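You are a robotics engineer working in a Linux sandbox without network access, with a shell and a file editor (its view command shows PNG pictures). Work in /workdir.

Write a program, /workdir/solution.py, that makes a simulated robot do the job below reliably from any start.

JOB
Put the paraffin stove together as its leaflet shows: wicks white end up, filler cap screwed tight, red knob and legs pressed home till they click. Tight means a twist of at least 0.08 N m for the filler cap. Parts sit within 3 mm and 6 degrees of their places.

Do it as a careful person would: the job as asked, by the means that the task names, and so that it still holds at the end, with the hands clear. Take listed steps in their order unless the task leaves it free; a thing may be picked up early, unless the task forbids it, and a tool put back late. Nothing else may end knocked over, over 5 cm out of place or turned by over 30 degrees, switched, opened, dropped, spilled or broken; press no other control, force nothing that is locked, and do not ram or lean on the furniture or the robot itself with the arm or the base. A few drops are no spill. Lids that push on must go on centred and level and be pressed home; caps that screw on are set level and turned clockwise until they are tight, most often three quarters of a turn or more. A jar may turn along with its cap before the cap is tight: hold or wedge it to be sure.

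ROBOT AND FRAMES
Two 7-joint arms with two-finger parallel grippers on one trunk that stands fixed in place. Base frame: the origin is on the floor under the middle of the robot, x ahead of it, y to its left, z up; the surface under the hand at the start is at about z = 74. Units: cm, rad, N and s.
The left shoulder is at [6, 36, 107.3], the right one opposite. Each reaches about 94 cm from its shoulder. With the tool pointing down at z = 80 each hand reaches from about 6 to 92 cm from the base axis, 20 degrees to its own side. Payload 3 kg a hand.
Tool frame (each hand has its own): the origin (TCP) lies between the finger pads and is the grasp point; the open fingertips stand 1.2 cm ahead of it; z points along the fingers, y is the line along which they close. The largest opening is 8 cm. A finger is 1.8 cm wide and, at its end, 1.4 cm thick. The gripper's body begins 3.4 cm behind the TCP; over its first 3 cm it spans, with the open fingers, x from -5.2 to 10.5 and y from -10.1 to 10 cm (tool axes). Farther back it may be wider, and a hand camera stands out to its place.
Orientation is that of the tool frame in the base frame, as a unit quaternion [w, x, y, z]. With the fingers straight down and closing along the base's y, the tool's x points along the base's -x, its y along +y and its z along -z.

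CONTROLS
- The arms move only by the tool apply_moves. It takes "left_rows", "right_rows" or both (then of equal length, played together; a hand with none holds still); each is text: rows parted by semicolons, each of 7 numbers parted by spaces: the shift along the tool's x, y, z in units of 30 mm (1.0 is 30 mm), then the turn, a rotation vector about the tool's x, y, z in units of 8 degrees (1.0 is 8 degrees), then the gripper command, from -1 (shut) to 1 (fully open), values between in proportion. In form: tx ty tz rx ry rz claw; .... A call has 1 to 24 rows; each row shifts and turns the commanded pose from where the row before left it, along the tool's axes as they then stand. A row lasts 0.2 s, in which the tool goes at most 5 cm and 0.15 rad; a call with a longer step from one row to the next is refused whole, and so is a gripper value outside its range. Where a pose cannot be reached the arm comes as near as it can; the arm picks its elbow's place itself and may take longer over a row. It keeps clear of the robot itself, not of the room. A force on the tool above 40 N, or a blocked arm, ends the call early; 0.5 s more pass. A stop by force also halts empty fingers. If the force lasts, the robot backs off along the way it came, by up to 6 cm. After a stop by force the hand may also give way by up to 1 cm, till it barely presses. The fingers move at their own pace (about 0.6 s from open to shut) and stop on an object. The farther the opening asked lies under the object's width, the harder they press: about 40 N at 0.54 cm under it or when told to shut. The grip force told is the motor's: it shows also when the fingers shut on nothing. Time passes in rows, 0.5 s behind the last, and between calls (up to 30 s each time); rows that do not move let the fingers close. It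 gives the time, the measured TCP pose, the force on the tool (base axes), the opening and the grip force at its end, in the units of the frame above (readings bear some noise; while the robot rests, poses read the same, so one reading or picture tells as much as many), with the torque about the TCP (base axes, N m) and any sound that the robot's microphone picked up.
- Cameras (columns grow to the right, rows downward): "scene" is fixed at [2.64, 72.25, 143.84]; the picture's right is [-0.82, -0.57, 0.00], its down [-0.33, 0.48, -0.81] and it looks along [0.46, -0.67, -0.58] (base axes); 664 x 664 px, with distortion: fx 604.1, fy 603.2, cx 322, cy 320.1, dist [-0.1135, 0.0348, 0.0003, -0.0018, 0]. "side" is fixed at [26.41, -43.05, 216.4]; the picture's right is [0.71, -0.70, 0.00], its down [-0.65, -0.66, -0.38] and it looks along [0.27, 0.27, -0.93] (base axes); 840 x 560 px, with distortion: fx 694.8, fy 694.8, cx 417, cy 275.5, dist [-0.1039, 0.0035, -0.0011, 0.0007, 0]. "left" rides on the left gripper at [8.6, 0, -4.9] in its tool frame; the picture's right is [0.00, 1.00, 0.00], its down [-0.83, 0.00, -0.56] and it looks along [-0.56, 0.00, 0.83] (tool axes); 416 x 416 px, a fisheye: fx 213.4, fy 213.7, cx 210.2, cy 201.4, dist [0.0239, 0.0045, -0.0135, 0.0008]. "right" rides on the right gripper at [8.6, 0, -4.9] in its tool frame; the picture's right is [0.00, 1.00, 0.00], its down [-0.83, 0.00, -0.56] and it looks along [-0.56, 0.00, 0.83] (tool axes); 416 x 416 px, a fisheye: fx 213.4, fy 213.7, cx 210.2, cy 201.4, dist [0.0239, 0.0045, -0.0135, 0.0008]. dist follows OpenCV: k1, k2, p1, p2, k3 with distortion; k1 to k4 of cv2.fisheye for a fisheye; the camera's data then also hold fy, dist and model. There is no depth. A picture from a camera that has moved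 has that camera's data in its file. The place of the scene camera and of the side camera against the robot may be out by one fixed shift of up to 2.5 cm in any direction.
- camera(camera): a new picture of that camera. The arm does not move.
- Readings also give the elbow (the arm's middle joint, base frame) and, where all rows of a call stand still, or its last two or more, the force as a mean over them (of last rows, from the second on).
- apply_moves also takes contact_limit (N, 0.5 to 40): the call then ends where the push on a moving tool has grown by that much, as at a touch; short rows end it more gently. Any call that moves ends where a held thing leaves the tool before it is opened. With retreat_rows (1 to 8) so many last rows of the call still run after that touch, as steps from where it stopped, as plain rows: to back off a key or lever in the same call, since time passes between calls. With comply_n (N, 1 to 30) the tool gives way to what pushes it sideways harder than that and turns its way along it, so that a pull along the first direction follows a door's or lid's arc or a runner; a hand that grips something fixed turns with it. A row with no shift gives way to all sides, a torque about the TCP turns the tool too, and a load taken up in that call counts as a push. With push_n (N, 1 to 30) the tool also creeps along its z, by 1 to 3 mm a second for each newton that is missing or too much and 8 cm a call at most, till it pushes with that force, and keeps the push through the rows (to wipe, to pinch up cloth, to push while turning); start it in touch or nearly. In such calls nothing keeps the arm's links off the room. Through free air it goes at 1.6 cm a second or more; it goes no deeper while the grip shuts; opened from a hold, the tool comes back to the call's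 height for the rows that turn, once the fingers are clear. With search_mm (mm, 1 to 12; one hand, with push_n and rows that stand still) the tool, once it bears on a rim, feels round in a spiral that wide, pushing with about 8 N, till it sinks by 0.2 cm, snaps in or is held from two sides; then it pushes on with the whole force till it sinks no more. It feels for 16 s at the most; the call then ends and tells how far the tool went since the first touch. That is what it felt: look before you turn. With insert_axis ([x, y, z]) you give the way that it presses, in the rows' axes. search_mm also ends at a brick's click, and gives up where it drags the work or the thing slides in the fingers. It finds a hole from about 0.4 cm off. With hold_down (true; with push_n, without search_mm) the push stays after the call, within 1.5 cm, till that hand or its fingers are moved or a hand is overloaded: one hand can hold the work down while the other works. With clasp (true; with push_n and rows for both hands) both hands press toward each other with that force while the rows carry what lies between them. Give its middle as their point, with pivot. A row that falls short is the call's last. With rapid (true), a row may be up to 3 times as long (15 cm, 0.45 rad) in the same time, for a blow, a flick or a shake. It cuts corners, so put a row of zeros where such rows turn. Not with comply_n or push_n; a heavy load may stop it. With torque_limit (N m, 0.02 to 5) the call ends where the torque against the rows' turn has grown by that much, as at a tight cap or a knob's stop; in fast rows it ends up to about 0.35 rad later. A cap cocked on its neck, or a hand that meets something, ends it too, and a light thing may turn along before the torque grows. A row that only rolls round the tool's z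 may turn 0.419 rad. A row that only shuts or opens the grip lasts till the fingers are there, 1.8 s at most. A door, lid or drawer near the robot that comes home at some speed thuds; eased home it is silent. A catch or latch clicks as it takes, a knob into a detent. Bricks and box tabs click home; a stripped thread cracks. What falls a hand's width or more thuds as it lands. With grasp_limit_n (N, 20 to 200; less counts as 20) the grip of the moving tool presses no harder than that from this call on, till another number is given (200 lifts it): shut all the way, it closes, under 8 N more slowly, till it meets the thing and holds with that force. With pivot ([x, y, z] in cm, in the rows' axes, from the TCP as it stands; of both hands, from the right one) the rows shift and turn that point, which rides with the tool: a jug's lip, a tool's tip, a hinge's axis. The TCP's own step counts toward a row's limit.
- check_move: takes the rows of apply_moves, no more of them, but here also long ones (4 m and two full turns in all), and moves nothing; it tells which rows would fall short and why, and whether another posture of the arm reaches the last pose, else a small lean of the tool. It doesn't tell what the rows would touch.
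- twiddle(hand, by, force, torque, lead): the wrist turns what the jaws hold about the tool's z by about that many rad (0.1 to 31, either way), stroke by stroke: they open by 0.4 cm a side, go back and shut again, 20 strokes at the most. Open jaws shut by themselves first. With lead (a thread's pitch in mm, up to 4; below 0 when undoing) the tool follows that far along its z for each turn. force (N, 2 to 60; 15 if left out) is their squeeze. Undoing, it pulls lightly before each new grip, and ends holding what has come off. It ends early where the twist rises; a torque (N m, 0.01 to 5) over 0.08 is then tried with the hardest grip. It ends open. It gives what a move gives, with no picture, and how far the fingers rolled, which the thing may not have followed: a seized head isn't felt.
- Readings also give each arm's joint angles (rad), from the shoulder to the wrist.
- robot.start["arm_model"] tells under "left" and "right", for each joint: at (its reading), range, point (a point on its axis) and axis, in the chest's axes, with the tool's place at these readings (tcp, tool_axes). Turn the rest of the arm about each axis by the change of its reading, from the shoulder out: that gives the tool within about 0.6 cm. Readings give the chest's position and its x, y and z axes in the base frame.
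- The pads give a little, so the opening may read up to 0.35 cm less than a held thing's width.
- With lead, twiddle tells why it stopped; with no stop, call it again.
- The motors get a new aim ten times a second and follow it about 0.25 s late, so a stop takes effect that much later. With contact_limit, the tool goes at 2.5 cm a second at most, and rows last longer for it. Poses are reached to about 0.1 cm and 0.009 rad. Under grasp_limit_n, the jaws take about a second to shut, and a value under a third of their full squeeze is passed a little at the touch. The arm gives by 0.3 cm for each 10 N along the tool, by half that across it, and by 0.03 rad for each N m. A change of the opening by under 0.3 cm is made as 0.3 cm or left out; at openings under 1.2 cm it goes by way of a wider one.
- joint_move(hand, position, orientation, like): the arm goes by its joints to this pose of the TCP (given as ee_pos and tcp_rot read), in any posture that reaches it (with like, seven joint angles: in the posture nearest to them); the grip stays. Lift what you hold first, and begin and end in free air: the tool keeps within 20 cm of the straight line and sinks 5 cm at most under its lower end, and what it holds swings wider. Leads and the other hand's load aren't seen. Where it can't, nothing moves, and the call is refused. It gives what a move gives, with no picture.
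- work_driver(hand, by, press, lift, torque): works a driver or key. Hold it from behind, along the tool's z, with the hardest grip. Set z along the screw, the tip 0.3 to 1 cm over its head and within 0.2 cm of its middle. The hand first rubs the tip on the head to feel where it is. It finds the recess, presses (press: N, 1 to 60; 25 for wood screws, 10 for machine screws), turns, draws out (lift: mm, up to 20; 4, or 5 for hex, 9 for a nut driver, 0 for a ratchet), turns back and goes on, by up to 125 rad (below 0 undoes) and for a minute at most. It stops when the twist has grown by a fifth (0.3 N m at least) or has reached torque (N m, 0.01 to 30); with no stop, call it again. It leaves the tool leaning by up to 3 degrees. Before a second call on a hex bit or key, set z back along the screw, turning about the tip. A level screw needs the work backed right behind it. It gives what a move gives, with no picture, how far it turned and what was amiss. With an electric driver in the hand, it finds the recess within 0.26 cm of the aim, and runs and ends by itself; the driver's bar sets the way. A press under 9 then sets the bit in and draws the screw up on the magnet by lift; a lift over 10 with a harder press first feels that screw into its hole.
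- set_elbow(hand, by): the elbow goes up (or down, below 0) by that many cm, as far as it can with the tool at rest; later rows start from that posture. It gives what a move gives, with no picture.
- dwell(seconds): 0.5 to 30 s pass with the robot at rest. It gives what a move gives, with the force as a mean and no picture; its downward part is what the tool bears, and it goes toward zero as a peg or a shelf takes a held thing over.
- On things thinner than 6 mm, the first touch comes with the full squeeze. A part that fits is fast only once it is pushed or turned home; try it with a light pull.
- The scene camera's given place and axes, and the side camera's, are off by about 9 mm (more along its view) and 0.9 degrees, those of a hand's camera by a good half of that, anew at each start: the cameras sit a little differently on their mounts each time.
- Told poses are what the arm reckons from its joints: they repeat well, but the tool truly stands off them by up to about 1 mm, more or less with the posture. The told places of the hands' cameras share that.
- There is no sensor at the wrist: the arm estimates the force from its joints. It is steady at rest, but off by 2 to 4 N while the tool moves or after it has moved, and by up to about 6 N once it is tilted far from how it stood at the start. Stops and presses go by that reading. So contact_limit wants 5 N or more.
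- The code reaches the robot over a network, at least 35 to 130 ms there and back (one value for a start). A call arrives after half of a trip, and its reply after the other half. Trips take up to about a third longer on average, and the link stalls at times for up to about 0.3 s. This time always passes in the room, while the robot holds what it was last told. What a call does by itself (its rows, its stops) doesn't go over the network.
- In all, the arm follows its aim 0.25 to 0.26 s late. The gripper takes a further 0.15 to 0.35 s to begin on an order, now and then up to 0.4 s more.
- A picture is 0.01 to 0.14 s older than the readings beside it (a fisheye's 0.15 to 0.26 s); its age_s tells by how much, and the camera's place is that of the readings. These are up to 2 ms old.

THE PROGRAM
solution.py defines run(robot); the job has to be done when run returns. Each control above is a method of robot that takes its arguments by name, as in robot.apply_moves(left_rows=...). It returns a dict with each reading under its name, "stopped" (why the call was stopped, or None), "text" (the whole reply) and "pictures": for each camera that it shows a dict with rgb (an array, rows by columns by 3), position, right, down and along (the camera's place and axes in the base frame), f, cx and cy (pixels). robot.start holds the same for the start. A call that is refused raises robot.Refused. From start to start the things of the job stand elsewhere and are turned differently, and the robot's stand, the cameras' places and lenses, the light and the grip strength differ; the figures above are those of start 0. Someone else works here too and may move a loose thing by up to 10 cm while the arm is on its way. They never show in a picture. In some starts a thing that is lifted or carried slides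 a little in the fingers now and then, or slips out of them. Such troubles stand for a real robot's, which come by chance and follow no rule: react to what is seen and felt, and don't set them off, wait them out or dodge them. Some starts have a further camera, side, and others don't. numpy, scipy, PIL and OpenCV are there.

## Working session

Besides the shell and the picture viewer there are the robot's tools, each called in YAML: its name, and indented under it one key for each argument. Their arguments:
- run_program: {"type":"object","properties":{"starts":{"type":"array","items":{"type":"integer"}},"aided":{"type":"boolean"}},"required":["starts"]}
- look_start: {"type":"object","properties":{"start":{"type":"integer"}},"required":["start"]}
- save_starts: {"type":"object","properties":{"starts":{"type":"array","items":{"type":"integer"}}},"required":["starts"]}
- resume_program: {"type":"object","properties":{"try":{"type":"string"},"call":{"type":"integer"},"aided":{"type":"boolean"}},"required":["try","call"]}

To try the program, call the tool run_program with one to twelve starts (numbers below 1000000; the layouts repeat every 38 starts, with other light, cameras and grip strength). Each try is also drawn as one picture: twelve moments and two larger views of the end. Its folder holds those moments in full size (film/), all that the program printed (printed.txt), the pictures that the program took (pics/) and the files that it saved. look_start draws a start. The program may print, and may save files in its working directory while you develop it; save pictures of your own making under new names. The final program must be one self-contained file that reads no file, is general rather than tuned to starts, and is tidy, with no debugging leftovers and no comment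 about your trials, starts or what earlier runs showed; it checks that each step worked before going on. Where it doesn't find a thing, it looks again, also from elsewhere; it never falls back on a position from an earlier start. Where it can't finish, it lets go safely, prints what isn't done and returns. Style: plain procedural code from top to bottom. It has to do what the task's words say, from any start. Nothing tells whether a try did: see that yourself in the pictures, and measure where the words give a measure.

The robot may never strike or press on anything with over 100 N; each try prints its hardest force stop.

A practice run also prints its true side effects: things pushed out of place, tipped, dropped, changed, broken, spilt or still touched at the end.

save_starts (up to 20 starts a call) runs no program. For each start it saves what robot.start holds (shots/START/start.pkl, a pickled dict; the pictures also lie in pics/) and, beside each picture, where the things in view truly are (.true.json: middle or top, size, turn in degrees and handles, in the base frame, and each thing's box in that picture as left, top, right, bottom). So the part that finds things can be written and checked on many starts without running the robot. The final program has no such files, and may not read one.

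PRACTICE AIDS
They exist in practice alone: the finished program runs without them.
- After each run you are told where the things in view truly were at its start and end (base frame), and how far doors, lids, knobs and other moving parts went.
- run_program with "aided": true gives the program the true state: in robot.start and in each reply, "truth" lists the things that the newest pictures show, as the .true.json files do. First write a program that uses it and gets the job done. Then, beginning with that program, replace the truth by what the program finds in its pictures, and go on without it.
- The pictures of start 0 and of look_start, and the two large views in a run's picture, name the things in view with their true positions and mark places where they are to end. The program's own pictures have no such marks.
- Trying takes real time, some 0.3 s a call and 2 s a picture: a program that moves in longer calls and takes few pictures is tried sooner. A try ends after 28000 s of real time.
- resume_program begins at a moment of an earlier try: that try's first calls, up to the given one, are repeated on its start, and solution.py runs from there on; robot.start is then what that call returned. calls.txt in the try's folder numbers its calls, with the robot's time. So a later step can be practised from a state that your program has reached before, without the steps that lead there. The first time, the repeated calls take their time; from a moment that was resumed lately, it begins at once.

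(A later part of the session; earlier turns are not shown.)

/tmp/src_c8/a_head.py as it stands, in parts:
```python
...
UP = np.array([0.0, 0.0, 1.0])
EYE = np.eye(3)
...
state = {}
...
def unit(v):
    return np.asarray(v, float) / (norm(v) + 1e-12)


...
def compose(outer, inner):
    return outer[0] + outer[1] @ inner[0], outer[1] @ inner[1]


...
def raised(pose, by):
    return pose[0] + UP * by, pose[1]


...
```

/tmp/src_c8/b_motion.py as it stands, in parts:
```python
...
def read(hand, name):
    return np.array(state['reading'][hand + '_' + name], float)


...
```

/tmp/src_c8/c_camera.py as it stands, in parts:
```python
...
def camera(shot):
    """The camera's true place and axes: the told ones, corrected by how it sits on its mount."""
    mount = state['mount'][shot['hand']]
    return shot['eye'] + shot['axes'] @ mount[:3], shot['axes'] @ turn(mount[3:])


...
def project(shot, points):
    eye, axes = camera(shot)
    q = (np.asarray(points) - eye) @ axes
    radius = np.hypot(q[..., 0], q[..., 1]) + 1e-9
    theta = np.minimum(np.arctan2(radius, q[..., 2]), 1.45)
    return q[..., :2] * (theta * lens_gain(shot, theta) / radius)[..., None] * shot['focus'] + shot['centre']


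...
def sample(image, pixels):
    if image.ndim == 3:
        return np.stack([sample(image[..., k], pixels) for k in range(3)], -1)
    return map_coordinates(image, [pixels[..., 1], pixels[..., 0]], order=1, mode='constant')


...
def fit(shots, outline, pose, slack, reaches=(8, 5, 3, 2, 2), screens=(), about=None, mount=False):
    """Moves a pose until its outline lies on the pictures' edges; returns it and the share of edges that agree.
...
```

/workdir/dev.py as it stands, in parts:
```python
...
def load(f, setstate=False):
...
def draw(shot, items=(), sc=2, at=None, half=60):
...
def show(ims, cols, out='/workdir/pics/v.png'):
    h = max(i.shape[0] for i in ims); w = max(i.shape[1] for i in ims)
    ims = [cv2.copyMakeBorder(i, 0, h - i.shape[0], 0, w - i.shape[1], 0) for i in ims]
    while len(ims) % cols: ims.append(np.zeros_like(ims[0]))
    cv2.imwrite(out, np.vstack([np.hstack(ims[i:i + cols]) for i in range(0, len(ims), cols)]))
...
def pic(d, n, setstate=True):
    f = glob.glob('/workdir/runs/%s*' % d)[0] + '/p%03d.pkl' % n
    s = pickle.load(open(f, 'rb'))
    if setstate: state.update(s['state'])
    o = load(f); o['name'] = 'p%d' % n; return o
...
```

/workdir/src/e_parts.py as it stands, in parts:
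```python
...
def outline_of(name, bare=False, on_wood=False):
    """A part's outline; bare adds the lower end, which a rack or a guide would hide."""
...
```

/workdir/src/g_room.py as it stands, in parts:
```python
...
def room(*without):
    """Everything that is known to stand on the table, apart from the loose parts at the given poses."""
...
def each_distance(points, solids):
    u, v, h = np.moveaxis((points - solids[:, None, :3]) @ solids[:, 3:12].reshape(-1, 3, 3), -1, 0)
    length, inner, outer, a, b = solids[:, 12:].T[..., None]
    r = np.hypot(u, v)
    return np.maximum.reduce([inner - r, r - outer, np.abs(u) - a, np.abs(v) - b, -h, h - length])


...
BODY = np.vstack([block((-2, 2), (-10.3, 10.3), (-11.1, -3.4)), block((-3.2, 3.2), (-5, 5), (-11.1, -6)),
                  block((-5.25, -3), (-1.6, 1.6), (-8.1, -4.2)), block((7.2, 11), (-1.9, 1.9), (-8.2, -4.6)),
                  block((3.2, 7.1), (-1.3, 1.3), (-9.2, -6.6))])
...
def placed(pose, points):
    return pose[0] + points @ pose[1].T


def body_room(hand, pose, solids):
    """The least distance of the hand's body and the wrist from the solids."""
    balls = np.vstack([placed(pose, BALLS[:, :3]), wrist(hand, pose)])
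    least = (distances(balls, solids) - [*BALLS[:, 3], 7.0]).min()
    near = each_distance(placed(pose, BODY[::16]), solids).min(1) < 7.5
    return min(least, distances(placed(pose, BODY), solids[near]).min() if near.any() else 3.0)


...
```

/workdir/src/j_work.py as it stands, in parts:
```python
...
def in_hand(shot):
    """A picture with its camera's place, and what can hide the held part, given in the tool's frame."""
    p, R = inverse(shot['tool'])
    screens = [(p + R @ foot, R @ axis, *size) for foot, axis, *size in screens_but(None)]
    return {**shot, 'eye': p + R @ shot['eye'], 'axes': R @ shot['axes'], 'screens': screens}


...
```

```bash
cd /workdir && grep -v "stock\|unwind" runs/043_start13/log.txt | awk '/checkpoint 13/{f=1} f' | cut -c1-260 | head -90
```

```text
1024 p72 checkpoint 13
1034 p72 PLAN ('leg', 0) left cost 1.23 src [36.52 38.45 75.2 ] tilt 0.00 grip [ 0.   0.  10.3] lean 0.30 yaws -0.75 -1.05 stretch 26.5 52.6
1040 p73 pick leg [36.6  38.36 75.2 ] shift [ 0.08 -0.09 -0.  ] 0.82
1048 p73 grip 1.12
1068 p75 held [-0.03 -0.01 -0.03] [ 0. -0.  0.] 0.77
1068 p75 tank [45.07 10.35 75.19] shift [ 0.06 -0.02 -0.  ] -0.0071 0.79
1072 p75   spy over [([49.6, 2.4, 89.2], 0)] thought [49.55  2.39 89.2 ] [([44.9, 10.4, 79.1], -90.0)]
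1076 p75 touch [-0.03  0.02  0.14]
1077 p75 press 16 [49.66  2.23 90.75] []
1079 p75 press 22 [49.66  2.24 90.67] ['snap']
1090 p77 tank [45.05 10.36 75.2 ] shift [-0.02  0.01  0.01] -0.0002 0.64
1090 p77 home [0.   0.   0.48] 0.006 0.83 0.0
1090 p77   spy end [([49.5, 2.4, 86.7], 0)] thought  [([44.9, 10.4, 79.1], -90.0)]
1090 p77 checkpoint 14
1090 p77 PLAN ('leg', 1) left cost 1.28 src [36.61 43.94 75.2 ] tilt 0.00 grip [ 0.   0.  10.3] lean 0.15 yaws -0.50 -1.93 stretch 25.2 38.8
1096 p78 pick leg [36.58 43.9  75.2 ] shift [-0.02 -0.04 -0.  ] 0.79
1104 p78 grip 1.13
1119 p80 held [ 0.07 -0.01  0.04] [0.   0.06 0.  ] 0.81
1119 p80 tank [44.94 10.39 75.23] shift [-0.11  0.03  0.03] 0.0115 0.86
1134 p82 held [-0.   -0.02  0.  ] [0. 0. 0.] 0.59
1134 p82 tank [44.92 10.41 75.24] shift [-0.02  0.02  0.01] -0.0108 0.89
1151 p84 held [ 0.   -0.02  0.  ] [0.   0.01 0.  ] 0.59
1151 p84 tank [44.94 10.41 75.24] shift [ 0.02 -0.   -0.  ] 0.009 0.89
1166 p86 held [ 0.   -0.01 -0.  ] [ 0. -0.  0.] 0.8
1166 p86 tank [44.98 10.4  75.24] shift [ 0.03 -0.01  0.  ] -0.0003 0.9
1171 p86 TROUBLE (('leg', 1),) the leg does not go into its place 
1202 p86 down [0.09 0.59 3.12]
1216 p89 tank [44.9  10.35 75.23] shift [-0.08 -0.04 -0.02] -0.0026 0.68
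1216 p89 home [ 0.07 -0.    0.03] 0.001 0.15 0.0
1216 p89   spy end [([49.5, 2.4, 86.7], 0)] thought  [([44.9, 10.4, 79.1], -90.0)]
1219 p90 tank [44.91 10.37 75.23] shift [0.01 0.02 0.01] 0.0009 0.67
1219 p90 home [-0.03 -0.02  0.29] 0.007 0.16 0.0
1219 p90   spy end [([49.5, 2.4, 86.7], 0)] thought  [([44.9, 10.4, 79.1], -90.0)]
1224 p91 tank [44.91 10.37 75.23] shift [-0. -0.  0.] -0.0007 0.67
1224 p91 home [-0.02 -0.    0.25] 0.005 0.18 0.0
1224 p91   spy end [([49.5, 2.4, 86.7], 0)] thought  [([44.9, 10.4, 79.1], -90.0)]
1224 p91 NOTE stray [0.02 0.   0.25] 0.005 [0.18, 0.16, 0.18]
1274 p101 tank [44.92 10.33 75.24] shift [ 0.01 -0.04  0.  ] 0.0025 0.82
1274 p101 rod leg [ 17.04 -33.21  74.17] 88 [0.4, 0.39, 0.41, 0.38, 0.38, 0.39]
1274 p101 rod leg [66.34 40.56 76.36] 127 [0.38, 0.33, 0.32, 0.37, 0.4, 0.33]
1274 p101 rod leg [ 17.04 -40.71  74.17] 89 [0.42, 0.4, 0.41, 0.27, 0.28, 0.29]
1274 p101 rod leg [64.71 41.9  76.6 ] 139 [0.35, 0.37, 0.37, 0.38, 0.39, 0.4]
1274 p101 rod leg [51.81 50.99 78.38] 50 [0.5, 0.49, 0.44, 0.33, 0.42, 0.35]
1274 p101 rod leg [36.67 47.   82.29] 32 [0.4, 0.39, 0.39, 0.39]
1300 p104 rod leg [36.61 49.47 81.63] 0 [0.85, 0.85, 0.91, 0.92]
1300 p104 rod leg [35.74 46.61 82.26] 29 [0.39, 0.37, 0.4, 0.4]
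1316 p107 rod leg [36.59 46.97 82.19] 31 [0.38, 0.4, 0.39, 0.32]
1316 p107 PLAN ('leg', 1) left cost 0.87 src [36.6  49.42 75.2 ] tilt 0.00 grip [ 0.   0.  10.3] lean 0.15 yaws -0.36 -1.92 stretch 26.9 38.6
1322 p108 pick leg [36.61 49.41 75.2 ] shift [ 0.01 -0.   -0.  ] 0.81
1329 p108 grip 1.12
1345 p110 held [ 0.   -0.01 -0.01] [ 0. -0.  0.] 0.74
1345 p110 tank [44.94 10.4  75.23] shift [ 0.02  0.07 -0.  ] 0.0002 0.91
1350 p110   spy over [([49.6, 18.4, 89.2], 0)] thought [49.6  18.36 89.23] [([44.9, 10.4, 79.1], -90.0)]
1353 p110 touch [ 0.   -0.02  0.07]
1355 p110 press 16 [49.6  18.3  90.66] ['snap']
1365 p112 tank [44.93 10.37 75.23] shift [-0.02 -0.03 -0.  ] -0.0031 0.78
1365 p112 home [ 0.05 -0.02  0.54] 0.0 0.79 0.0
1365 p112   spy end [([49.6, 18.3, 86.7], 0)] thought  [([44.9, 10.3, 79.1], -90.0)]
1365 p112 checkpoint 15
1416 p122 tank [44.91 10.31 75.27] shift [-0.02 -0.07  0.04] 0.0007 0.8
1416 p122 rod leg [ 17.11 -39.07  74.28] 85 [0.25, 0.36, 0.28, 0.28, 0.29, 0.25]
1416 p122 rod leg [ 18.26 -36.88  75.53] 88 [0.28, 0.2, 0.28, 0.2, 0.26, 0.25]
1416 p122 rod leg [68.96 48.75 75.95] 75 [0.33, 0.28, 0.32, 0.31, 0.27, 0.28]
1416 p122 rod leg [55.78 54.9  76.81] 113 [0.41, 0.4, 0.38, 0.42, 0.38, 0.36]
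1416 p122 rod leg [18.23  9.12 75.52] 91 [0.29, 0.28, 0.27, 0.29, 0.27, 0.28]
1473 p132 tank [44.91 10.31 75.22] shift [ 0.    0.01 -0.05] -0.0014 0.76
1473 p132 rod leg [ 18.1  -31.14  75.12] 78 [0.27, 0.25, 0.26, 0.22, 0.23, 0.22]
1473 p132 rod leg [ 19.12 -30.41  76.33] 85 [0.23, 0.22, 0.23, 0.21, 0.22, 0.23]
1473 p132 rod leg [ 17.28 -39.87  74.4 ] 82 [0.35, 0.33, 0.37, 0.36, 0.33, 0.32]
1473 p132 rod leg [ 18.94 -15.25  76.03] 87 [0.23, 0.21, 0.21, 0.22, 0.24, 0.24]
1473 p132 rod leg [18.81 10.73 75.77] 91 [0.27, 0.25, 0.26, 0.23, 0.23, 0.23]
1531 p142 tank [44.91 10.32 75.25] shift [-0.    0.01  0.03] 0.0012 0.8
1531 p142 rod leg [ 17.   -37.09  74.17] 87 [0.45, 0.45, 0.45, 0.42, 0.43, 0.41]
1531 p142 rod leg [50.7  47.59 78.  ] 101 [0.32, 0.32, 0.37, 0.39, 0.35, 0.33]
1531 p142 rod leg [62.13 55.73 75.21] 87 [0.32, 0.32, 0.35, 0.28, 0.31, 0.29]
1531 p142 rod leg [56.83 36.89 77.54] 82 [0.32, 0.28, 0.29, 0.29, 0.29, 0.27]
1531 p142 rod leg [52.1  48.25 76.38] 90 [0.34, 0.32, 0.33, 0.3, 0.31, 0.35]
1588 p152 tank [44.92 10.33 75.26] shift [0.01 0.01 0.01] 0.0015 0.73
1588 p152 rod leg [ 17.24 -38.43  74.39] 86 [0.22, 0.2, 0.25, 0.35, 0.34, 0.32]
1588 p152 rod leg [ 19.28 -36.22  76.32] 90 [0.26, 0.24, 0.24, 0.24, 0.23, 0.2]
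1588 p152 rod leg [19.16  5.03 76.04] 92 [0.28, 0.26, 0.27, 0.25, 0.26, 0.27]
1588 p152 rod leg [66.16 45.92 78.1 ] 68 [0.4, 0.43, 0.4, 0.38, 0.38, 0.38]
1588 p152 rod leg [19.3   4.53 76.34] 90 [0.28, 0.27, 0.28, 0.28, 0.29, 0.29]
1648 p162 tank [44.89 10.33 75.23] shift [-0.03 -0.01 -0.03] -0.0008 0.82
1648 p162 rod leg [ 17.07 -35.85  74.21] 94 [0.29, 0.28, 0.36, 0.3, 0.33, 0.31]
1648 p162 rod leg [ 17.94 -38.88  75.16] 79 [0.24, 0.3, 0.25, 0.3, 0.28, 0.28]
1648 p162 rod leg [65.66 40.3  78.4 ] 54 [0.29, 0.33, 0.41, 0.35, 0.35, 0.36]
1648 p162 rod leg [ 17.85 -28.32  76.01] 71 [0.24, 0.23, 0.22, 0.22, 0.18, 0.22]
1648 p162 rod leg [ 18.35 -43.94  75.56] 114 [0.34, 0.34, 0.34, 0.36, 0.38, 0.35]
1705 p172 tank [44.91 10.31 75.25] shift [ 0.02 -0.02  0.02] -0.0005 0.82
```

```bash
cd /workdir && awk '$2>1112 && $2<1206' runs/043_start13/calls.txt | cut -c1-200 | head -70; awk '$1>1102 && $1<1206' runs/043_start13/joints.txt | cut -c1-150 | awk 'NR<24 || NR>44'
```

```text
560 1112.1 s camera
561 1115.3 s apply_moves
562 1119.4 s apply_moves
563 1119.4 s camera
564 1120.7 s apply_moves
565 1122.4 s apply_moves
566 1124.1 s apply_moves
567 1127.3 s apply_moves
568 1127.4 s camera
569 1130.2 s apply_moves
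570 1134.2 s apply_moves
571 1134.3 s camera
572 1135.7 s apply_moves
573 1137.4 s apply_moves
574 1138.7 s apply_moves
575 1140.5 s apply_moves
576 1143.9 s apply_moves
577 1143.9 s camera
578 1146.7 s apply_moves
579 1150.7 s apply_moves
580 1150.8 s camera
581 1152.1 s apply_moves
582 1153.8 s apply_moves
583 1155.6 s apply_moves
584 1158.8 s apply_moves
585 1159.0 s camera
586 1161.8 s apply_moves
587 1165.8 s apply_moves
588 1165.9 s camera
589 1167.2 s apply_moves
590 1168.9 s apply_moves
591 1170.7 s apply_moves
592 1172.6 s apply_moves
593 1176.6 s apply_moves
594 1183.6 s apply_moves
595 1184.7 s apply_moves
596 1201.8 s apply_moves
597 1204.0 s apply_moves
1104 left apply_moves -0.133 -0.145 -0.115 2.906 -0.244 0.510 -0.527 36.630 43.960 85.530 -0.076 0.248 0.966 0.017 9.390 37.380 139.800 
1106 left apply_moves -0.124 -0.258 -0.115 2.902 -0.223 0.625 -0.546 36.620 43.890 88.480 -0.075 0.248 0.966 0.017 5.700 36.870 139.910 
1111 left apply_moves 0.550 -0.201 -0.159 2.358 -0.042 0.981 -2.286 49.770 18.300 104.730 0.000 0.976 0.218 0.002 8.100 36.190 139.910 
1112 left apply_moves 0.550 -0.201 -0.159 2.358 -0.042 0.981 -2.286 49.760 18.310 104.730 0.000 0.976 0.218 0.002 8.100 36.190 139.910 
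1115 left apply_moves 0.471 -0.175 -0.040 2.367 -0.187 0.969 -1.389 49.740 18.270 103.470 -0.042 0.820 0.568 0.060 8.500 35.110 139.900 
1119 left apply_moves 0.459 -0.049 -0.038 2.450 -0.216 0.763 -1.351 49.720 18.270 95.730 -0.042 0.820 0.568 0.060 12.090 33.300 139.300 
1121 left apply_moves 0.457 -0.063 -0.049 2.468 -0.152 0.744 -1.407 49.470 18.330 95.780 -0.026 0.821 0.569 0.042 11.770 33.630 139.410 
1122 left apply_moves 0.456 -0.026 -0.047 2.466 -0.152 0.716 -1.407 49.590 18.250 94.330 -0.029 0.821 0.569 0.039 12.820 33.070 139.100 
1124 left apply_moves 0.456 -0.066 -0.045 2.452 -0.145 0.770 -1.414 49.560 18.280 96.290 -0.029 0.821 0.569 0.039 11.710 33.600 139.410 
1127 left apply_moves 0.524 -0.208 -0.134 2.365 -0.035 0.983 -2.285 49.550 18.350 104.830 0.000 0.975 0.222 0.001 7.790 36.200 139.890 
1130 left apply_moves 0.447 -0.185 -0.030 2.379 -0.120 0.956 -1.445 49.500 18.300 103.440 -0.026 0.822 0.568 0.038 8.210 35.200 139.900 
1134 left apply_moves 0.438 -0.058 -0.030 2.459 -0.138 0.750 -1.414 49.580 18.290 95.800 -0.027 0.819 0.571 0.038 11.900 33.510 139.280 
1136 left apply_moves 0.438 -0.063 -0.030 2.466 -0.143 0.738 -1.417 49.560 18.300 95.800 -0.023 0.822 0.568 0.041 11.790 33.600 139.410 
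1137 left apply_moves 0.436 -0.030 -0.028 2.475 -0.150 0.698 -1.408 49.610 18.180 94.330 -0.023 0.821 0.568 0.041 12.690 33.100 139.100 
1139 left apply_moves 0.433 -0.028 -0.030 2.475 -0.133 0.695 -1.415 49.670 18.210 94.260 -0.020 0.819 0.572 0.037 12.790 33.110 139.100 
1140 left apply_moves 0.435 -0.066 -0.024 2.456 -0.134 0.763 -1.414 49.580 18.150 96.290 -0.026 0.819 0.572 0.037 11.590 33.610 139.410 
1144 left apply_moves 0.504 -0.209 -0.119 2.370 -0.026 0.972 -2.299 49.590 18.430 104.740 0.003 0.976 0.217 0.003 7.720 36.200 139.910 
1147 left apply_moves 0.429 -0.185 -0.014 2.379 -0.112 0.953 -1.457 49.590 18.270 103.480 -0.024 0.823 0.566 0.038 8.100 35.200 139.900 
1151 left apply_moves 0.421 -0.058 -0.012 2.461 -0.133 0.745 -1.422 49.600 18.200 95.820 -0.024 0.821 0.569 0.038 11.890 33.490 139.320 
1152 left apply_moves 0.419 -0.059 -0.014 2.464 -0.133 0.742 -1.424 49.540 18.330 95.720 -0.024 0.821 0.569 0.038 11.810 33.490 139.290 
1154 left apply_moves 0.412 -0.031 -0.019 2.482 -0.131 0.686 -1.433 49.760 18.700 94.180 -0.018 0.821 0.570 0.037 12.700 33.200 139.090 
1156 left apply_moves 0.412 -0.073 -0.017 2.468 -0.122 0.740 -1.442 49.750 18.740 96.190 -0.018 0.821 0.570 0.037 11.490 33.800 139.390 
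1159 left apply_moves 0.489 -0.208 -0.101 2.363 -0.024 0.983 -2.290 49.540 18.310 104.860 0.001 0.975 0.222 0.001 7.700 36.000 139.910 
```

```bash
cd /workdir && cat /tmp/v.py; python3 /tmp/v.py 043_start13 1 4 79 80 82 87
```

```text
exec(open('/workdir/dev.py').read())
d=sys.argv[1]; sc=float(sys.argv[2]); cols=int(sys.argv[3])
show([draw(pic(d,int(n)),sc=sc) for n in sys.argv[4:]],cols)
```

View /workdir/pics/v.png

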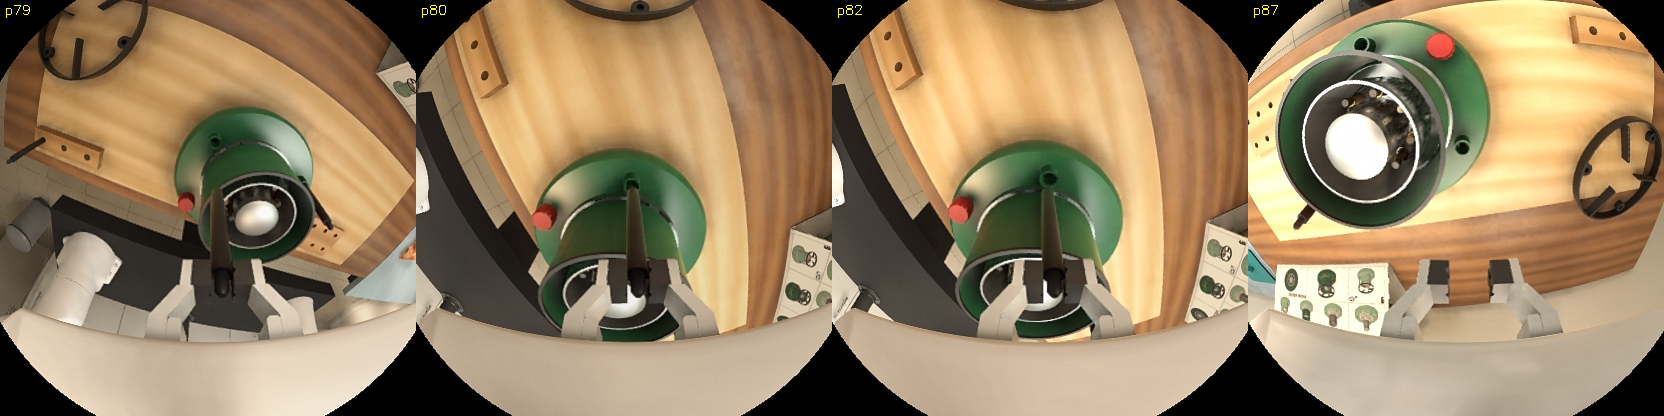

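```bash
cd /workdir && awk '$1>1160 && $1<1208' runs/043_start13/joints.txt | cut -c1-150; cat > /tmp/q.py <<'EOF'
exec(open('/workdir/dev.py').read())
s=pic('043_start13',82)
P=s['tool']
for dz in (0,-1.5,-2,-3,-5):
    pose=raised(P,dz)
    solids=room()
    d=each_distance(placed(pose,BODY),solids)
    i,j=np.unravel_index(d.argmin(),d.shape)
    print(dz, pose[0], round(body_room('left',pose,solids),2), BODY[j], solids[i][[0,1,2,12,13,14]])
EOF
python3 /tmp/q.py
```

```text
1162 left apply_moves 0.412 -0.187 -0.002 2.384 -0.105 0.944 -1.459 49.580 18.330 103.410 -0.021 0.822 0.568 0.037 8.010 35.110 139.900 
1166 left apply_moves 0.405 -0.063 0.002 2.466 -0.127 0.738 -1.422 49.540 18.250 95.790 -0.022 0.820 0.571 0.037 11.700 33.500 139.410 
1167 left apply_moves 0.405 -0.063 0.002 2.471 -0.131 0.726 -1.428 49.630 18.230 95.810 -0.018 0.822 0.568 0.040 11.700 33.500 139.410 
1169 left apply_moves 0.407 -0.028 0.007 2.473 -0.131 0.698 -1.417 49.480 17.850 94.280 -0.021 0.822 0.568 0.036 12.690 33.000 139.090 
1171 left apply_moves 0.407 -0.068 0.007 2.459 -0.124 0.752 -1.426 49.490 17.890 96.270 -0.021 0.822 0.568 0.037 11.510 33.480 139.390 
1173 left apply_moves 0.408 -0.113 0.010 2.435 -0.115 0.820 -1.435 49.500 17.800 98.810 -0.021 0.822 0.568 0.037 10.220 34.110 139.610 
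1177 left apply_moves -0.093 -0.674 -0.127 2.773 -0.157 1.107 -0.616 36.600 43.960 103.550 -0.041 0.249 0.968 0.014 -7.400 35.810 137.090 
1184 left apply_moves -0.108 -0.297 -0.152 2.936 -0.218 0.564 -0.567 36.960 43.990 89.040 -0.039 0.249 0.968 0.019 4.420 37.110 139.900 
1185 left apply_moves -0.108 -0.302 -0.152 2.941 -0.220 0.557 -0.565 36.860 43.930 89.000 -0.037 0.249 0.968 0.020 4.300 37.100 139.890 
1202 left apply_moves -0.113 -0.283 -0.168 2.936 -0.216 0.550 -0.586 36.780 44.510 88.650 -0.039 0.248 0.968 0.015 4.810 37.310 139.910 
1204 left apply_moves -0.113 -0.284 -0.166 2.936 -0.216 0.552 -0.585 36.770 44.490 88.660 -0.040 0.248 0.968 0.016 4.790 37.200 139.910 
1206 left apply_moves -0.108 -0.445 -0.159 2.906 -0.199 0.742 -0.600 36.840 44.470 93.370 -0.040 0.248 0.968 0.016 -0.410 36.620 139.310 
0 [49.58 18.29 95.8 ] 3.0 [-2.  10.3 -3.4] [44.942 10.389 81.581  9.5    7.17   7.42 ]
-1.5 [49.58 18.29 94.3 ] 6.41 [-2.  10.3 -3.4] [44.942 10.389 81.581  9.5    7.17   7.42 ]
-2 [49.58 18.29 93.8 ] 5.91 [-2.     9.012 -3.4  ] [44.942 10.389 81.581  9.5    7.17   7.42 ]
-3 [49.58 18.29 92.8 ] 4.91 [-2.     7.725 -3.4  ] [44.942 10.389 81.581  9.5    7.17   7.42 ]
-5 [49.58 18.29 90.8 ] 2.91 [-2.    5.15 -3.4 ] [44.942 10.389 81.581  9.5    7.17   7.42 ]
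```

```bash
cd /workdir && cat > /tmp/q.py <<'EOF'
exec(open('/workdir/dev.py').read())
ims=[]
for n in (75,79,80,82,110):
    s=pic('043_start13',n)
    pose=compose(s['tool'],state['held'][1])
    ims.append(draw(s,sc=3,at=s['tool'][0]-UP*1.0,half=55))
for n in (75,79,80,82,110):
    s=pic('043_start13',n)
    pose=compose(s['tool'],state['held'][1])
    ims.append(draw(s,[(outline_of('leg',True),pose)],sc=3,at=s['tool'][0]-UP*1.0,half=55))
show(ims,5)
EOF
python3 /tmp/q.py
```

```text
(no output)
```

View /workdir/pics/v.png

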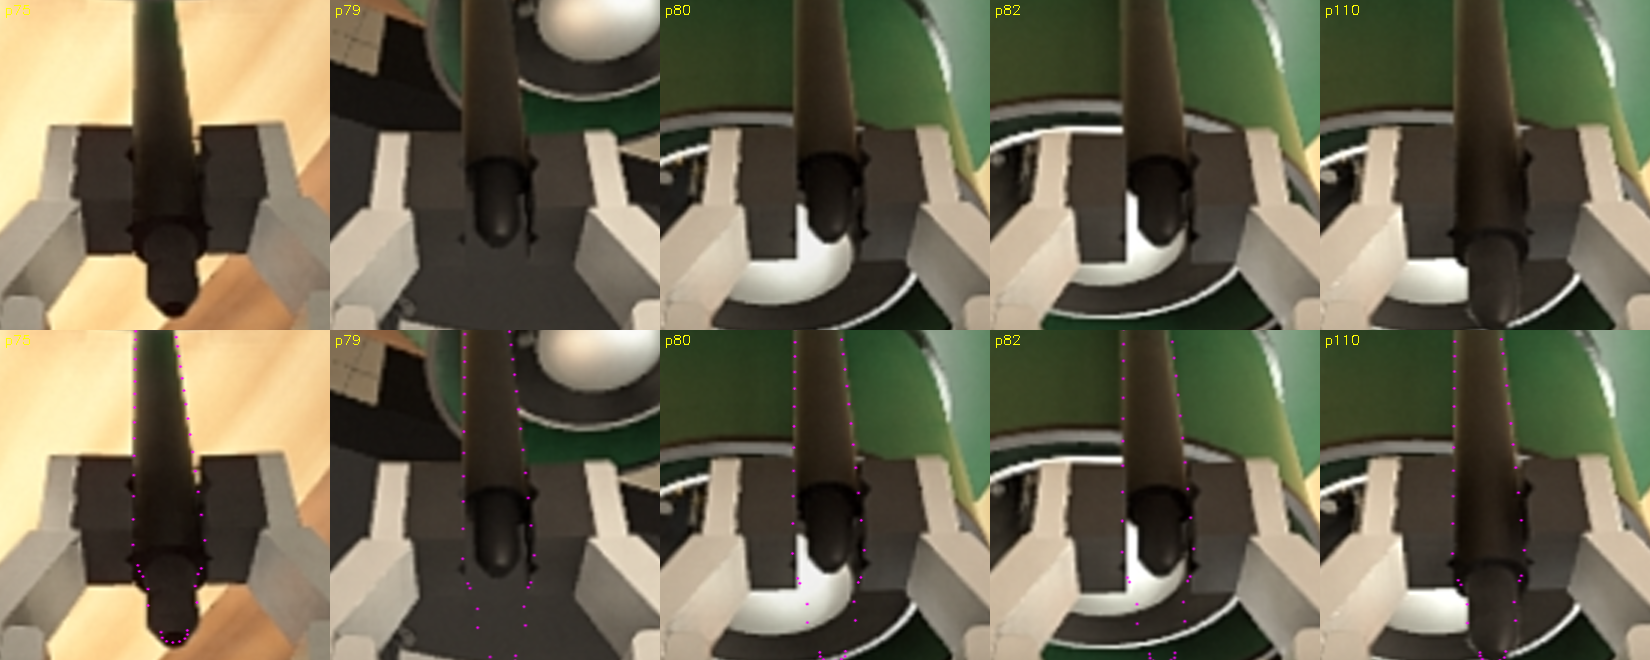

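```bash
cd /workdir && cat hs.py; python3 - <<'EOF'
import glob,re
for f in sorted(glob.glob('runs/0[234]*/log.txt')):
    cur=''
    for l in open(f):
        m=re.search(r"PLAN \('([a-z ]+)'",l)
        if m: cur=m.group(1)
        if ' held ' in l:
            v=[float(x) for x in re.findall(r'-?\d+\.?\d*(?:e-?\d+)?',l.split('held')[1])]
            if abs(v[2])>0.3 or (max(map(abs,v[3:6]))>0.04 and cur not in('heat shield','outer sleeve','pan support')): print(f.split('/')[1],cur,l.strip()[:90])
        if 'TROUBLE' in l and ('left the tool' in l or 'slipped' in l): print(f.split('/')[1],cur,l.strip()[:110])
EOF
```

```text
# quality by slide
exec(open('/workdir/dev.py').read())
import re,collections
S=collections.defaultdict(list)
for pat in sys.argv[2:]:
  for d in sorted(glob.glob('/workdir/runs/%s*'%pat)):
    run=d.split('/')[-1]
    for l in open(d+'/log.txt'):
        m=re.match(r'\s*\d+ p(\d+) held',l)
        if m:
            n=int(m.group(1)); name,inside=pickle.load(open(d+'/p%03d.pkl'%n,'rb'))['state']['held']
            if not any(k in name for k in sys.argv[1].split(',')): continue
            shots=[in_hand(s) for s in (pic(run,n-1),pic(run,n))]
            slack = [0.3, 0.05, 0.3, 0.08, 0.08, 0.08] if 'wall' in PARTS[name] else [0.1, 0.02, 0.1, 0.003, 0.03, 0.003]
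            o=[]
            for slide in (0,.5,-.5,1.0):
                pose,q=fit(shots, outline_of(name, True), (inside[0] - slide * inside[1][:, 2], inside[1]), slack, (8, 6, 4, 3, 2, 2), about=(0 * UP, EYE))
                o.append(((inside[0]-pose[0])@inside[1][:,2],q))
            print(run,n,name[:5],' '.join('%5.2f:%.2f'%v for v in o))
021_start20 wick 713 p86 held [ 0.21 -0.01  0.17] [ 0.    0.06 -0.  ] 0.61Traceback (most recent call last):
  File "<stdin>", line 9, in <module>
IndexError: list index out of range
```

```bash
cd /workdir && python3 - <<'EOF'
import glob,re
for f in sorted(glob.glob('runs/0[234]*/log.txt')):
    cur=''
    for l in open(f):
        m=re.search(r"PLAN \('([a-z ]+)'",l)
        if m: cur=m.group(1)
        if re.match(r'\s*\d+ p\d+ held ',l):
            v=[float(x) for x in re.findall(r'-?\d+\.?\d*(?:e-?\d+)?',l.split('held')[1])]
            if abs(v[2])>0.3 or (max(map(abs,v[3:6]))>0.04 and cur not in('heat shield','outer sleeve','pan support')): print(f.split('/')[1],cur,re.sub(r'\s+',' ',l)[:90])
        if 'TROUBLE' in l and ('left the tool' in l or 'slipped' in l): print(f.split('/')[1],cur,l.strip()[:110])
EOF
```

```text
021_start20 wick  713 p86 held [ 0.21 -0.01 0.17] [ 0. 0.06 -0. ] 0.61 
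022_start0 filler cap 343 p50 TROUBLE (('filler cap', 0),) stopped in row 8 (left hand): the held thing left the tool; the commanded
023_start5 rest 133 p24 TROUBLE (('filler cap', 0),) stopped in row 7 (left hand): the held thing left the tool; the commanded
024_start0 rest 146 p24 TROUBLE (('filler cap', 0),) stopped in row 7 (right hand): the held thing left the tool; the commande
024_start23 leg 1112 p124 held [ 0.06 -0. -0.02] [ 0. 0.06 -0. ] 0.53 
026_start6 red knob  516 p57 held [ 0.03 0. -0.11] [ 0. -0.05 -0. ] 0.98 
026_start7 leg 1047 p118 TROUBLE (('leg', 0),) stopped in row 4 (left hand): the held thing left the tool; the commanded pose
030_start22 wick  683 p64 held [0.18 0. 0.11] [-0. 0.07 0. ] 0.71 
033_start19 filler cap  155 p26 held [-0.06 0. 0.14] [ 0. 0.06 -0. ] 0.71 
035_start22 inner sleeve 812 p85 TROUBLE (('inner sleeve', 0),) stopped in row 4 (right hand): the held thing left the tool; the comman
035_start22 heat shield 1041 p119 held [-0.04 -0.01 0.69] [ 0. -0.04 -0.01] 0.81 
035_start22 pan support 1258 p140 TROUBLE (('pan support', 0),) stopped in row 7 (left hand): the held thing left the tool; the comman
035_start25 outer sleeve 1007 p111 TROUBLE (('outer sleeve', 0),) stopped in row 4 (right hand): the held thing left the tool; the comm
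035_start25 outer sleeve 1094 p127 held [ 0.02 0. -0.43] [-0.02 -0.01 0.01] 0.39 
035_start25 heat shield 1152 p135 held [-0.05 -0.04 0.32] [-0.02 0.01 -0.01] 0.68 
037_start26 leg 1129 p120 TROUBLE (('leg', 2),) the leg has slipped out of the fingers
037_start27 heat shield  988 p107 held [0.01 0.11 1.22] [-0.11 -0. 0. ] 0.53 
037_start29 heat shield  970 p103 held [-0.05 -0. 0.42] [-0.02 -0.04 -0.01] 0.83 
043_start13 leg 1119 p80 held [ 0.07 -0.01 0.04] [0. 0.06 0. ] 0.81 
```

```bash
cd /workdir && for a in "024_start23 1112" "021_start20 713" "030_start22 683" "037_start27 988"; do set -- $a; echo == $1; awk -v t=$2 '$1>=t-30 && $1<t+40' runs/$1/log.txt | grep -v "stock\|unwind" | cut -c1-170; done
cat > /tmp/q.py <<'EOF'
exec(open('/workdir/dev.py').read())
ims=[]
L=[('024_start23',124),('021_start20',86),('021_start20',80),('030_start22',64)]
for k in (0,1):
  for d,n in L:
    try: s=pic(d,n)
    except Exception as e: print(d,e); continue
    if not state['held']: continue
    pose=compose(s['tool'],state['held'][1])
    ims.append(draw(s,[(outline_of(state['held'][0],True),pose)]*k,sc=2.5,at=s['tool'][0]-UP*1.0,half=60))
show(ims,len(ims)//2)
EOF
python3 /tmp/q.py
```

```text
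== 024_start23
1082 p121 tank [67.81 -1.73 75.19] shift [-0.    0.06 -0.02] -0.0047 0.65
1082 p121 home [ 0.01  0.   -0.07] 0.003 0.89
1082 p121   spy end [([62.3, -9.2, 86.7], 0)] thought  [([67.8, -1.7, 79.1], 84.0)]
1082 p121 checkpoint 15
1082 p121 PLAN ('leg', 2) left cost 1.51 src [52.95 34.18 75.2 ] tilt 0.00 grip [ 0.   0.  10.3] lean 0.30 yaws -1.55 -0.28 stretch 38.2 66.4
1089 p122 pick leg [52.95 34.1  75.2 ] shift [ 0.   -0.07 -0.  ] 0.95
1097 p122 grip 1.16
1112 p124 held [ 0.06 -0.   -0.02] [ 0.    0.06 -0.  ] 0.53
1112 p124 tank [67.92 -1.72 75.2 ] shift [0.11 0.01 0.02] -0.0042 0.81
1117 p124   spy over [([64.0, 6.7, 86.7], 0)] thought [77.08 -2.7  89.13] [([67.8, -1.7, 79.1], 84.0)]
1119 p124 touch [ 0.04 -0.    2.03]
1120 p124 search {} [-0.    0.02  2.02] 
1137 p124 search {'search_mm': 4} [0.08 0.04 1.81] the left tool went since the first touch: [0.08, 0.02, -0.18]
== 021_start20
 689 p83 tank [ 65.5  -10.57  75.18] shift [-0.01  0.07  0.  ] 0.0009 0.76
 689 p83 home [-0.02  0.05 -0.01] 0.002 0.66
 689 p83   spy end [([62.0, -8.9, 83.9], 0)] thought  [([65.5, -10.6, 79.1], -93.0)]
 689 p83 checkpoint 8
 689 p83 PLAN ('wick', 6) right cost 0.64 src [ 59.88 -39.83  75.2 ] tilt 0.00 grip [0.  0.  3.6] lean 0.00 yaws 0.24 1.17 stretch 45.9 52.0
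 697 p84 pick wick [ 60.27 -39.72  75.2 ] shift [0.39 0.11 0.  ] 0.44
 704 p84 grip 0.87
 713 p86 held [ 0.21 -0.01  0.17] [ 0.    0.06 -0.  ] 0.61
 713 p86 tank [ 65.51 -10.6   75.19] shift [ 0.01 -0.03  0.01] 0.0003 0.78
 719 p86   spy over [([61.8, -12.1, 86.0], 3)] thought [ 61.84 -11.94  85.85] [([65.5, -10.6, 79.1], -93.0)]
 721 p86 touch [0.   0.08 0.43]
 730 p88 tank [ 65.51 -10.6   75.19] shift [0. 0. 0.] -0.0018 0.71
 730 p88 home [ 0.    0.06 -0.04] 0.008 0.77
 730 p88   spy end [([61.8, -11.9, 83.9], 0)] thought  [([65.5, -10.6, 79.1], -93.0)]
 730 p88 checkpoint 9
 730 p88 PLAN ('wick', 7) right cost 1.02 src [ 54.87 -39.55  75.2 ] tilt 0.00 grip [0.  0.  4.2] lean 0.00 yaws 0.47 -0.06 stretch 40.8 53.0
 737 p89 pick wick [ 54.84 -39.61  75.2 ] shift [-0.03 -0.06 -0.  ] 0.72
 744 p89 grip 0.84
== 030_start22
 658 p61 tank [62.06 14.77 75.2 ] shift [ 0.03  0.   -0.01] 0.0006 0.77
 658 p61 home [-0.04 -0.02 -0.01] 0.004 0.67
 658 p61   spy end [([58.3, 13.6, 83.9], 0)] thought  [([62.1, 14.8, 79.1], 175.0)]
 658 p61 checkpoint 1
 658 p61 PLAN ('wick', 1) left cost 0.70 src [ 45.7  -13.64  75.2 ] tilt 0.00 grip [0.  0.  3.2] lean 0.00 yaws -1.76 -1.14 stretch 55.4 50.8
 668 p62 pick wick [ 45.61 -13.77  75.2 ] shift [-0.09 -0.13  0.  ] 0.73
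 674 p62 grip 0.9
 683 p64 held [0.18 0.   0.11] [-0.    0.07  0.  ] 0.71
 683 p64 tank [62.05 14.77 75.21] shift [-0.02  0.    0.02] -0.0015 0.85
 688 p64   spy over [([60.3, 11.2, 85.9], 2)] thought [60.23 11.27 85.86] [([62.1, 14.8, 79.1], 175.0)]
 692 p64 touch [-0.02  0.08  0.  ]
 699 p66 tank [62.05 14.75 75.2 ] shift [ 0.   -0.02 -0.01] 0.0019 0.82
 699 p66 home [ 0.   -0.03 -0.03] 0.002 0.69
 699 p66   spy end [([60.2, 11.3, 83.9], 0)] thought  [([62.1, 14.8, 79.1], 175.0)]
 699 p66 checkpoint 2
 699 p66 PLAN ('wick', 2) left cost 0.69 src [ 40.79 -13.05  75.2 ] tilt 0.00 grip [0.  0.  3.2] lean 0.00 yaws -1.83 -0.79 stretch 52.0 53.6
 708 p67 pick wick [ 40.72 -13.1   75.2 ] shift [-0.07 -0.05 -0.  ] 0.59
 716 p67 grip 0.9
== 037_start27
 963 p104 PLAN ('heat shield', 0) right cost 0.78 src [ 81.91 -43.4   74.97] tilt 0.08 grip [0.   7.28 8.5 ] lean 0.00 yaws 0.98 1.34 stretch 63.2 55.7
 971 p105 pick heat shield [ 82.02 -43.37  74.97] shift [ 0.11  0.03 -0.  ] 0.39
 977 p105 grip 0.29
 988 p107 held [0.01 0.11 1.22] [-0.11 -0.    0.  ] 0.53
 988 p107 tank [65.94 -0.87 75.18] shift [-0.02 -0.01  0.01] 0.0036 0.88
 996 p107   spy over [([65.8, -0.8, 87.3], 1)] thought [65.95 -0.85 87.54] [([66.0, -0.8, 79.1], -93.0)]
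 998 p107 touch [0.05 0.06 0.16]
1006 p109 tank [65.96 -0.89 75.21] shift [ 0.01 -0.01  0.03] -0.0018 0.71
1006 p109 home [-0.04  0.21  0.  ] 0.014 0.68 0.0
1006 p109   spy end [([66.0, -0.8, 86.3], 0)] thought  [([66.0, -0.8, 79.1], -93.0)]
1006 p109 checkpoint 13
1013 p109 PLAN ('leg', 0) left cost 1.01 src [59.09 27.65 75.2 ] tilt 0.00 grip [ 0.   0.  10.3] lean 0.15 yaws -1.12 -1.10 stretch 43.3 67.0
1020 p110 pick leg [59.08 27.67 75.2 ] shift [-0.01  0.02 -0.  ] 0.88
1027 p110 grip 1.12
```

View /workdir/pics/v.png

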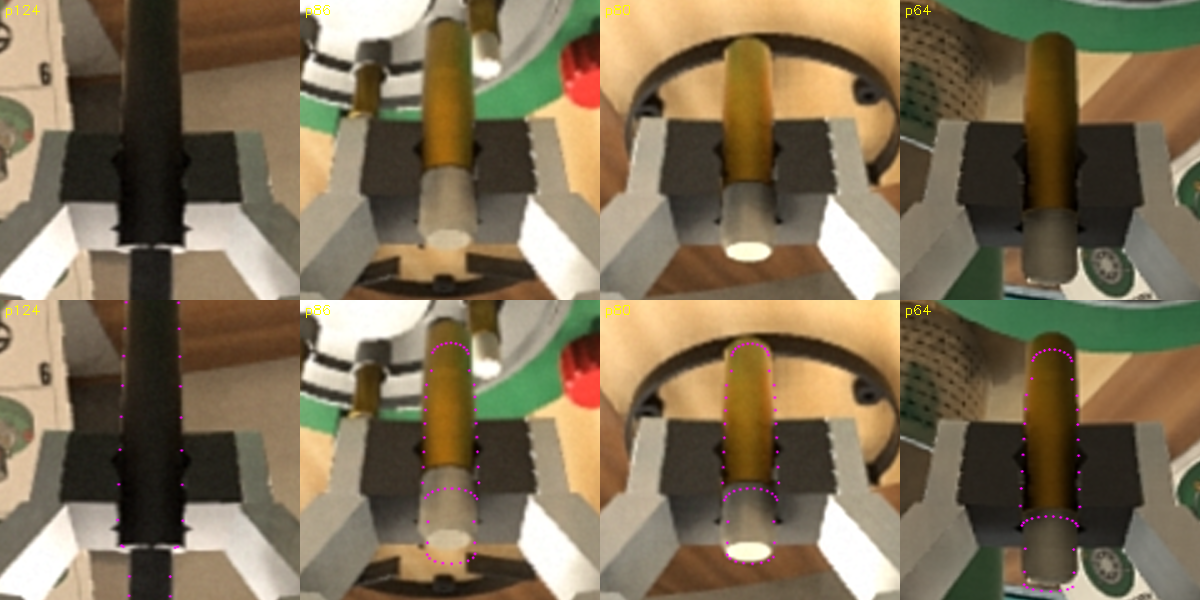

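```bash
cd /workdir && nproc && cat > /tmp/hs2.py <<'EOF'
exec(open('/workdir/dev.py').read())
import re,collections
def cases(kind,pats):
  for pat in pats:
    for d in sorted(glob.glob('/workdir/runs/%s*'%pat)):
      run=d.split('/')[-1]
      for l in open(d+'/log.txt'):
        m=re.match(r'\s*\d+ p(\d+) held',l)
        if m:
            n=int(m.group(1)); name,inside=pickle.load(open(d+'/p%03d.pkl'%n,'rb'))['state']['held']
            if kind not in name: continue
            yield run,n,name,inside,[in_hand(s) for s in (pic(run,n-1),pic(run,n))]
if __name__=='__main__':
  SL=np.arange(-2,2.1,0.4)
  for run,n,name,inside,shots in cases(sys.argv[1],sys.argv[2:]):
    o=[]
    for slide in SL:
        pose,q=fit(shots, outline_of(name, True), (inside[0] - slide * inside[1][:, 2], inside[1]), [0.05, 0.02, 0.1, 0.003, 0.003, 0.003], (5, 3, 2, 2), about=(0 * UP, EYE))
        o.append(q)
    o=np.array(o); print(run,n,name[:5],' '.join('%2.0f'%(100*v) for v in o),'*' if abs(SL[o.argmax()])>0.1 else '', SL[o.argmax()].round(1))
EOF
python3 /tmp/hs2.py leg 043 037 035_start2 024_start23
```

```text
2
043_start13 75 leg 68 67 62 69 78 79 67 45 47 46 55  -0.0
043_start13 80 leg 39 51 51 60 56 46 43 42 66 76 67 * 1.6
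043_start13 82 leg 54 49 47 50 45 58 45 42 42 49 45  -0.0
043_start13 84 leg 30 45 27 45 30 51 38 26 37 38 34  -0.0
043_start13 86 leg 69 62 54 60 71 81 51 46 50 51 48  -0.0
043_start13 110 leg 61 49 53 58 71 75 53 46 46 54 60  -0.0
037_start26 110 leg 63 69 59 63 67 80 56 49 50 56 46  -0.0
037_start26 115 leg 47 45 50 45 63 63 59 44 40 49 44  -0.0
037_start27 112 leg 55 51 53 53 53 59 51 42 40 45 37  -0.0
037_start27 117 leg 51 58 64 58 84 78 62 46 45 51 41 * -0.4
037_start27 122 leg 66 58 60 51 56 75 69 59 40 57 48  -0.0
037_start29 108 leg 69 64 55 76 72 72 55 51 53 53 50 * -0.8
037_start29 113 leg 53 48 48 55 72 53 46 52 47 49 44 * -0.4
037_start29 118 leg 52 49 46 53 75 68 51 47 48 51 48 * -0.4
037_start30 138 leg 54 57 53 52 64 73 55 48 45 54 45  -0.0
037_start30 143 leg 39 48 46 44 51 70 55 43 44 50 48  -0.0
037_start30 148 leg 53 42 31 54 56 73 52 42 39 44 47  -0.0
035_start21 122 leg 56 51 63 50 54 74 63 51 45 56 48  -0.0
035_start21 127 leg 50 52 55 49 51 63 59 39 43 46 47  -0.0
035_start21 132 leg 56 62 57 52 67 65 63 54 42 55 50 * -0.4
035_start22 124 leg 60 63 49 54 65 77 51 45 53 60 48  -0.0
035_start22 129 leg 65 63 52 51 64 80 54 50 45 60 52  -0.0
035_start22 134 leg 57 47 56 60 64 85 54 51 50 56 46  -0.0
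035_start24 108 leg 60 51 52 61 55 80 53 58 61 60 55  -0.0
035_start24 113 leg 53 46 54 50 49 72 57 44 46 47 48  -0.0
035_start24 118 leg 40 45 45 40 38 62 59 38 37 41 39  -0.0
035_start25 140 leg 64 56 57 55 72 79 50 52 47 54 50  -0.0
035_start25 145 leg 40 34 35 53 59 62 45 41 46 47 42  -0.0
035_start25 150 leg 60 58 53 48 78 75 54 47 49 50 53 * -0.4
024_start23 114 leg 43 49 45 48 59 66 64 39 50 44 44  -0.0
024_start23 119 leg 62 62 61 70 77 85 64 52 51 55 55  -0.0
024_start23 124 leg 53 65 58 53 53 64 54 48 47 56 46 * -1.6
024_start23 126 leg 61 55 58 60 61 53 56 34 52 41 43 * -0.4
024_start23 128 leg 56 54 56 62 63 57 44 48 44 41 46 * -0.4
```

```bash
cd /workdir && cat > /tmp/hs3.py <<'EOF'
import sys
args=sys.argv[1:]
__name__='x'
exec(open('/tmp/hs2.py').read())
ims=[]
def strip(shot,inside):
    foot,R=inside; axis=R[:,2]; way=camera(shot)[0]-foot; front=unit(way-(way@axis)*axis); side=np.cross(axis,front)
    zs=np.arange(-4,3,0.05); ys=np.arange(-1.2,1.2,0.05)
    P=foot+0.5*front+zs[:,None,None]*axis+ys[None,:,None]*side
    return sample(shot['rgb'],project(shot,P))
for run,n,name,inside,shots in cases('leg',args):
    im=np.hstack([strip(s,inside) for s in shots]+[np.zeros((140,3,3))+255]); im=np.ascontiguousarray((255*(im/255).clip(0,1)**0.7).astype(np.uint8)[:,:,::-1])
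    im[80,:8]=(255,0,255); cv2.putText(im,'%s %d'%(run[-2:],n),(2,135),0,0.4,(0,255,255),1); ims.append(im)
show(ims,12)
EOF
python3 /tmp/hs3.py 043 037 035_start2 024_start23 033
```

```text
(no output)
```

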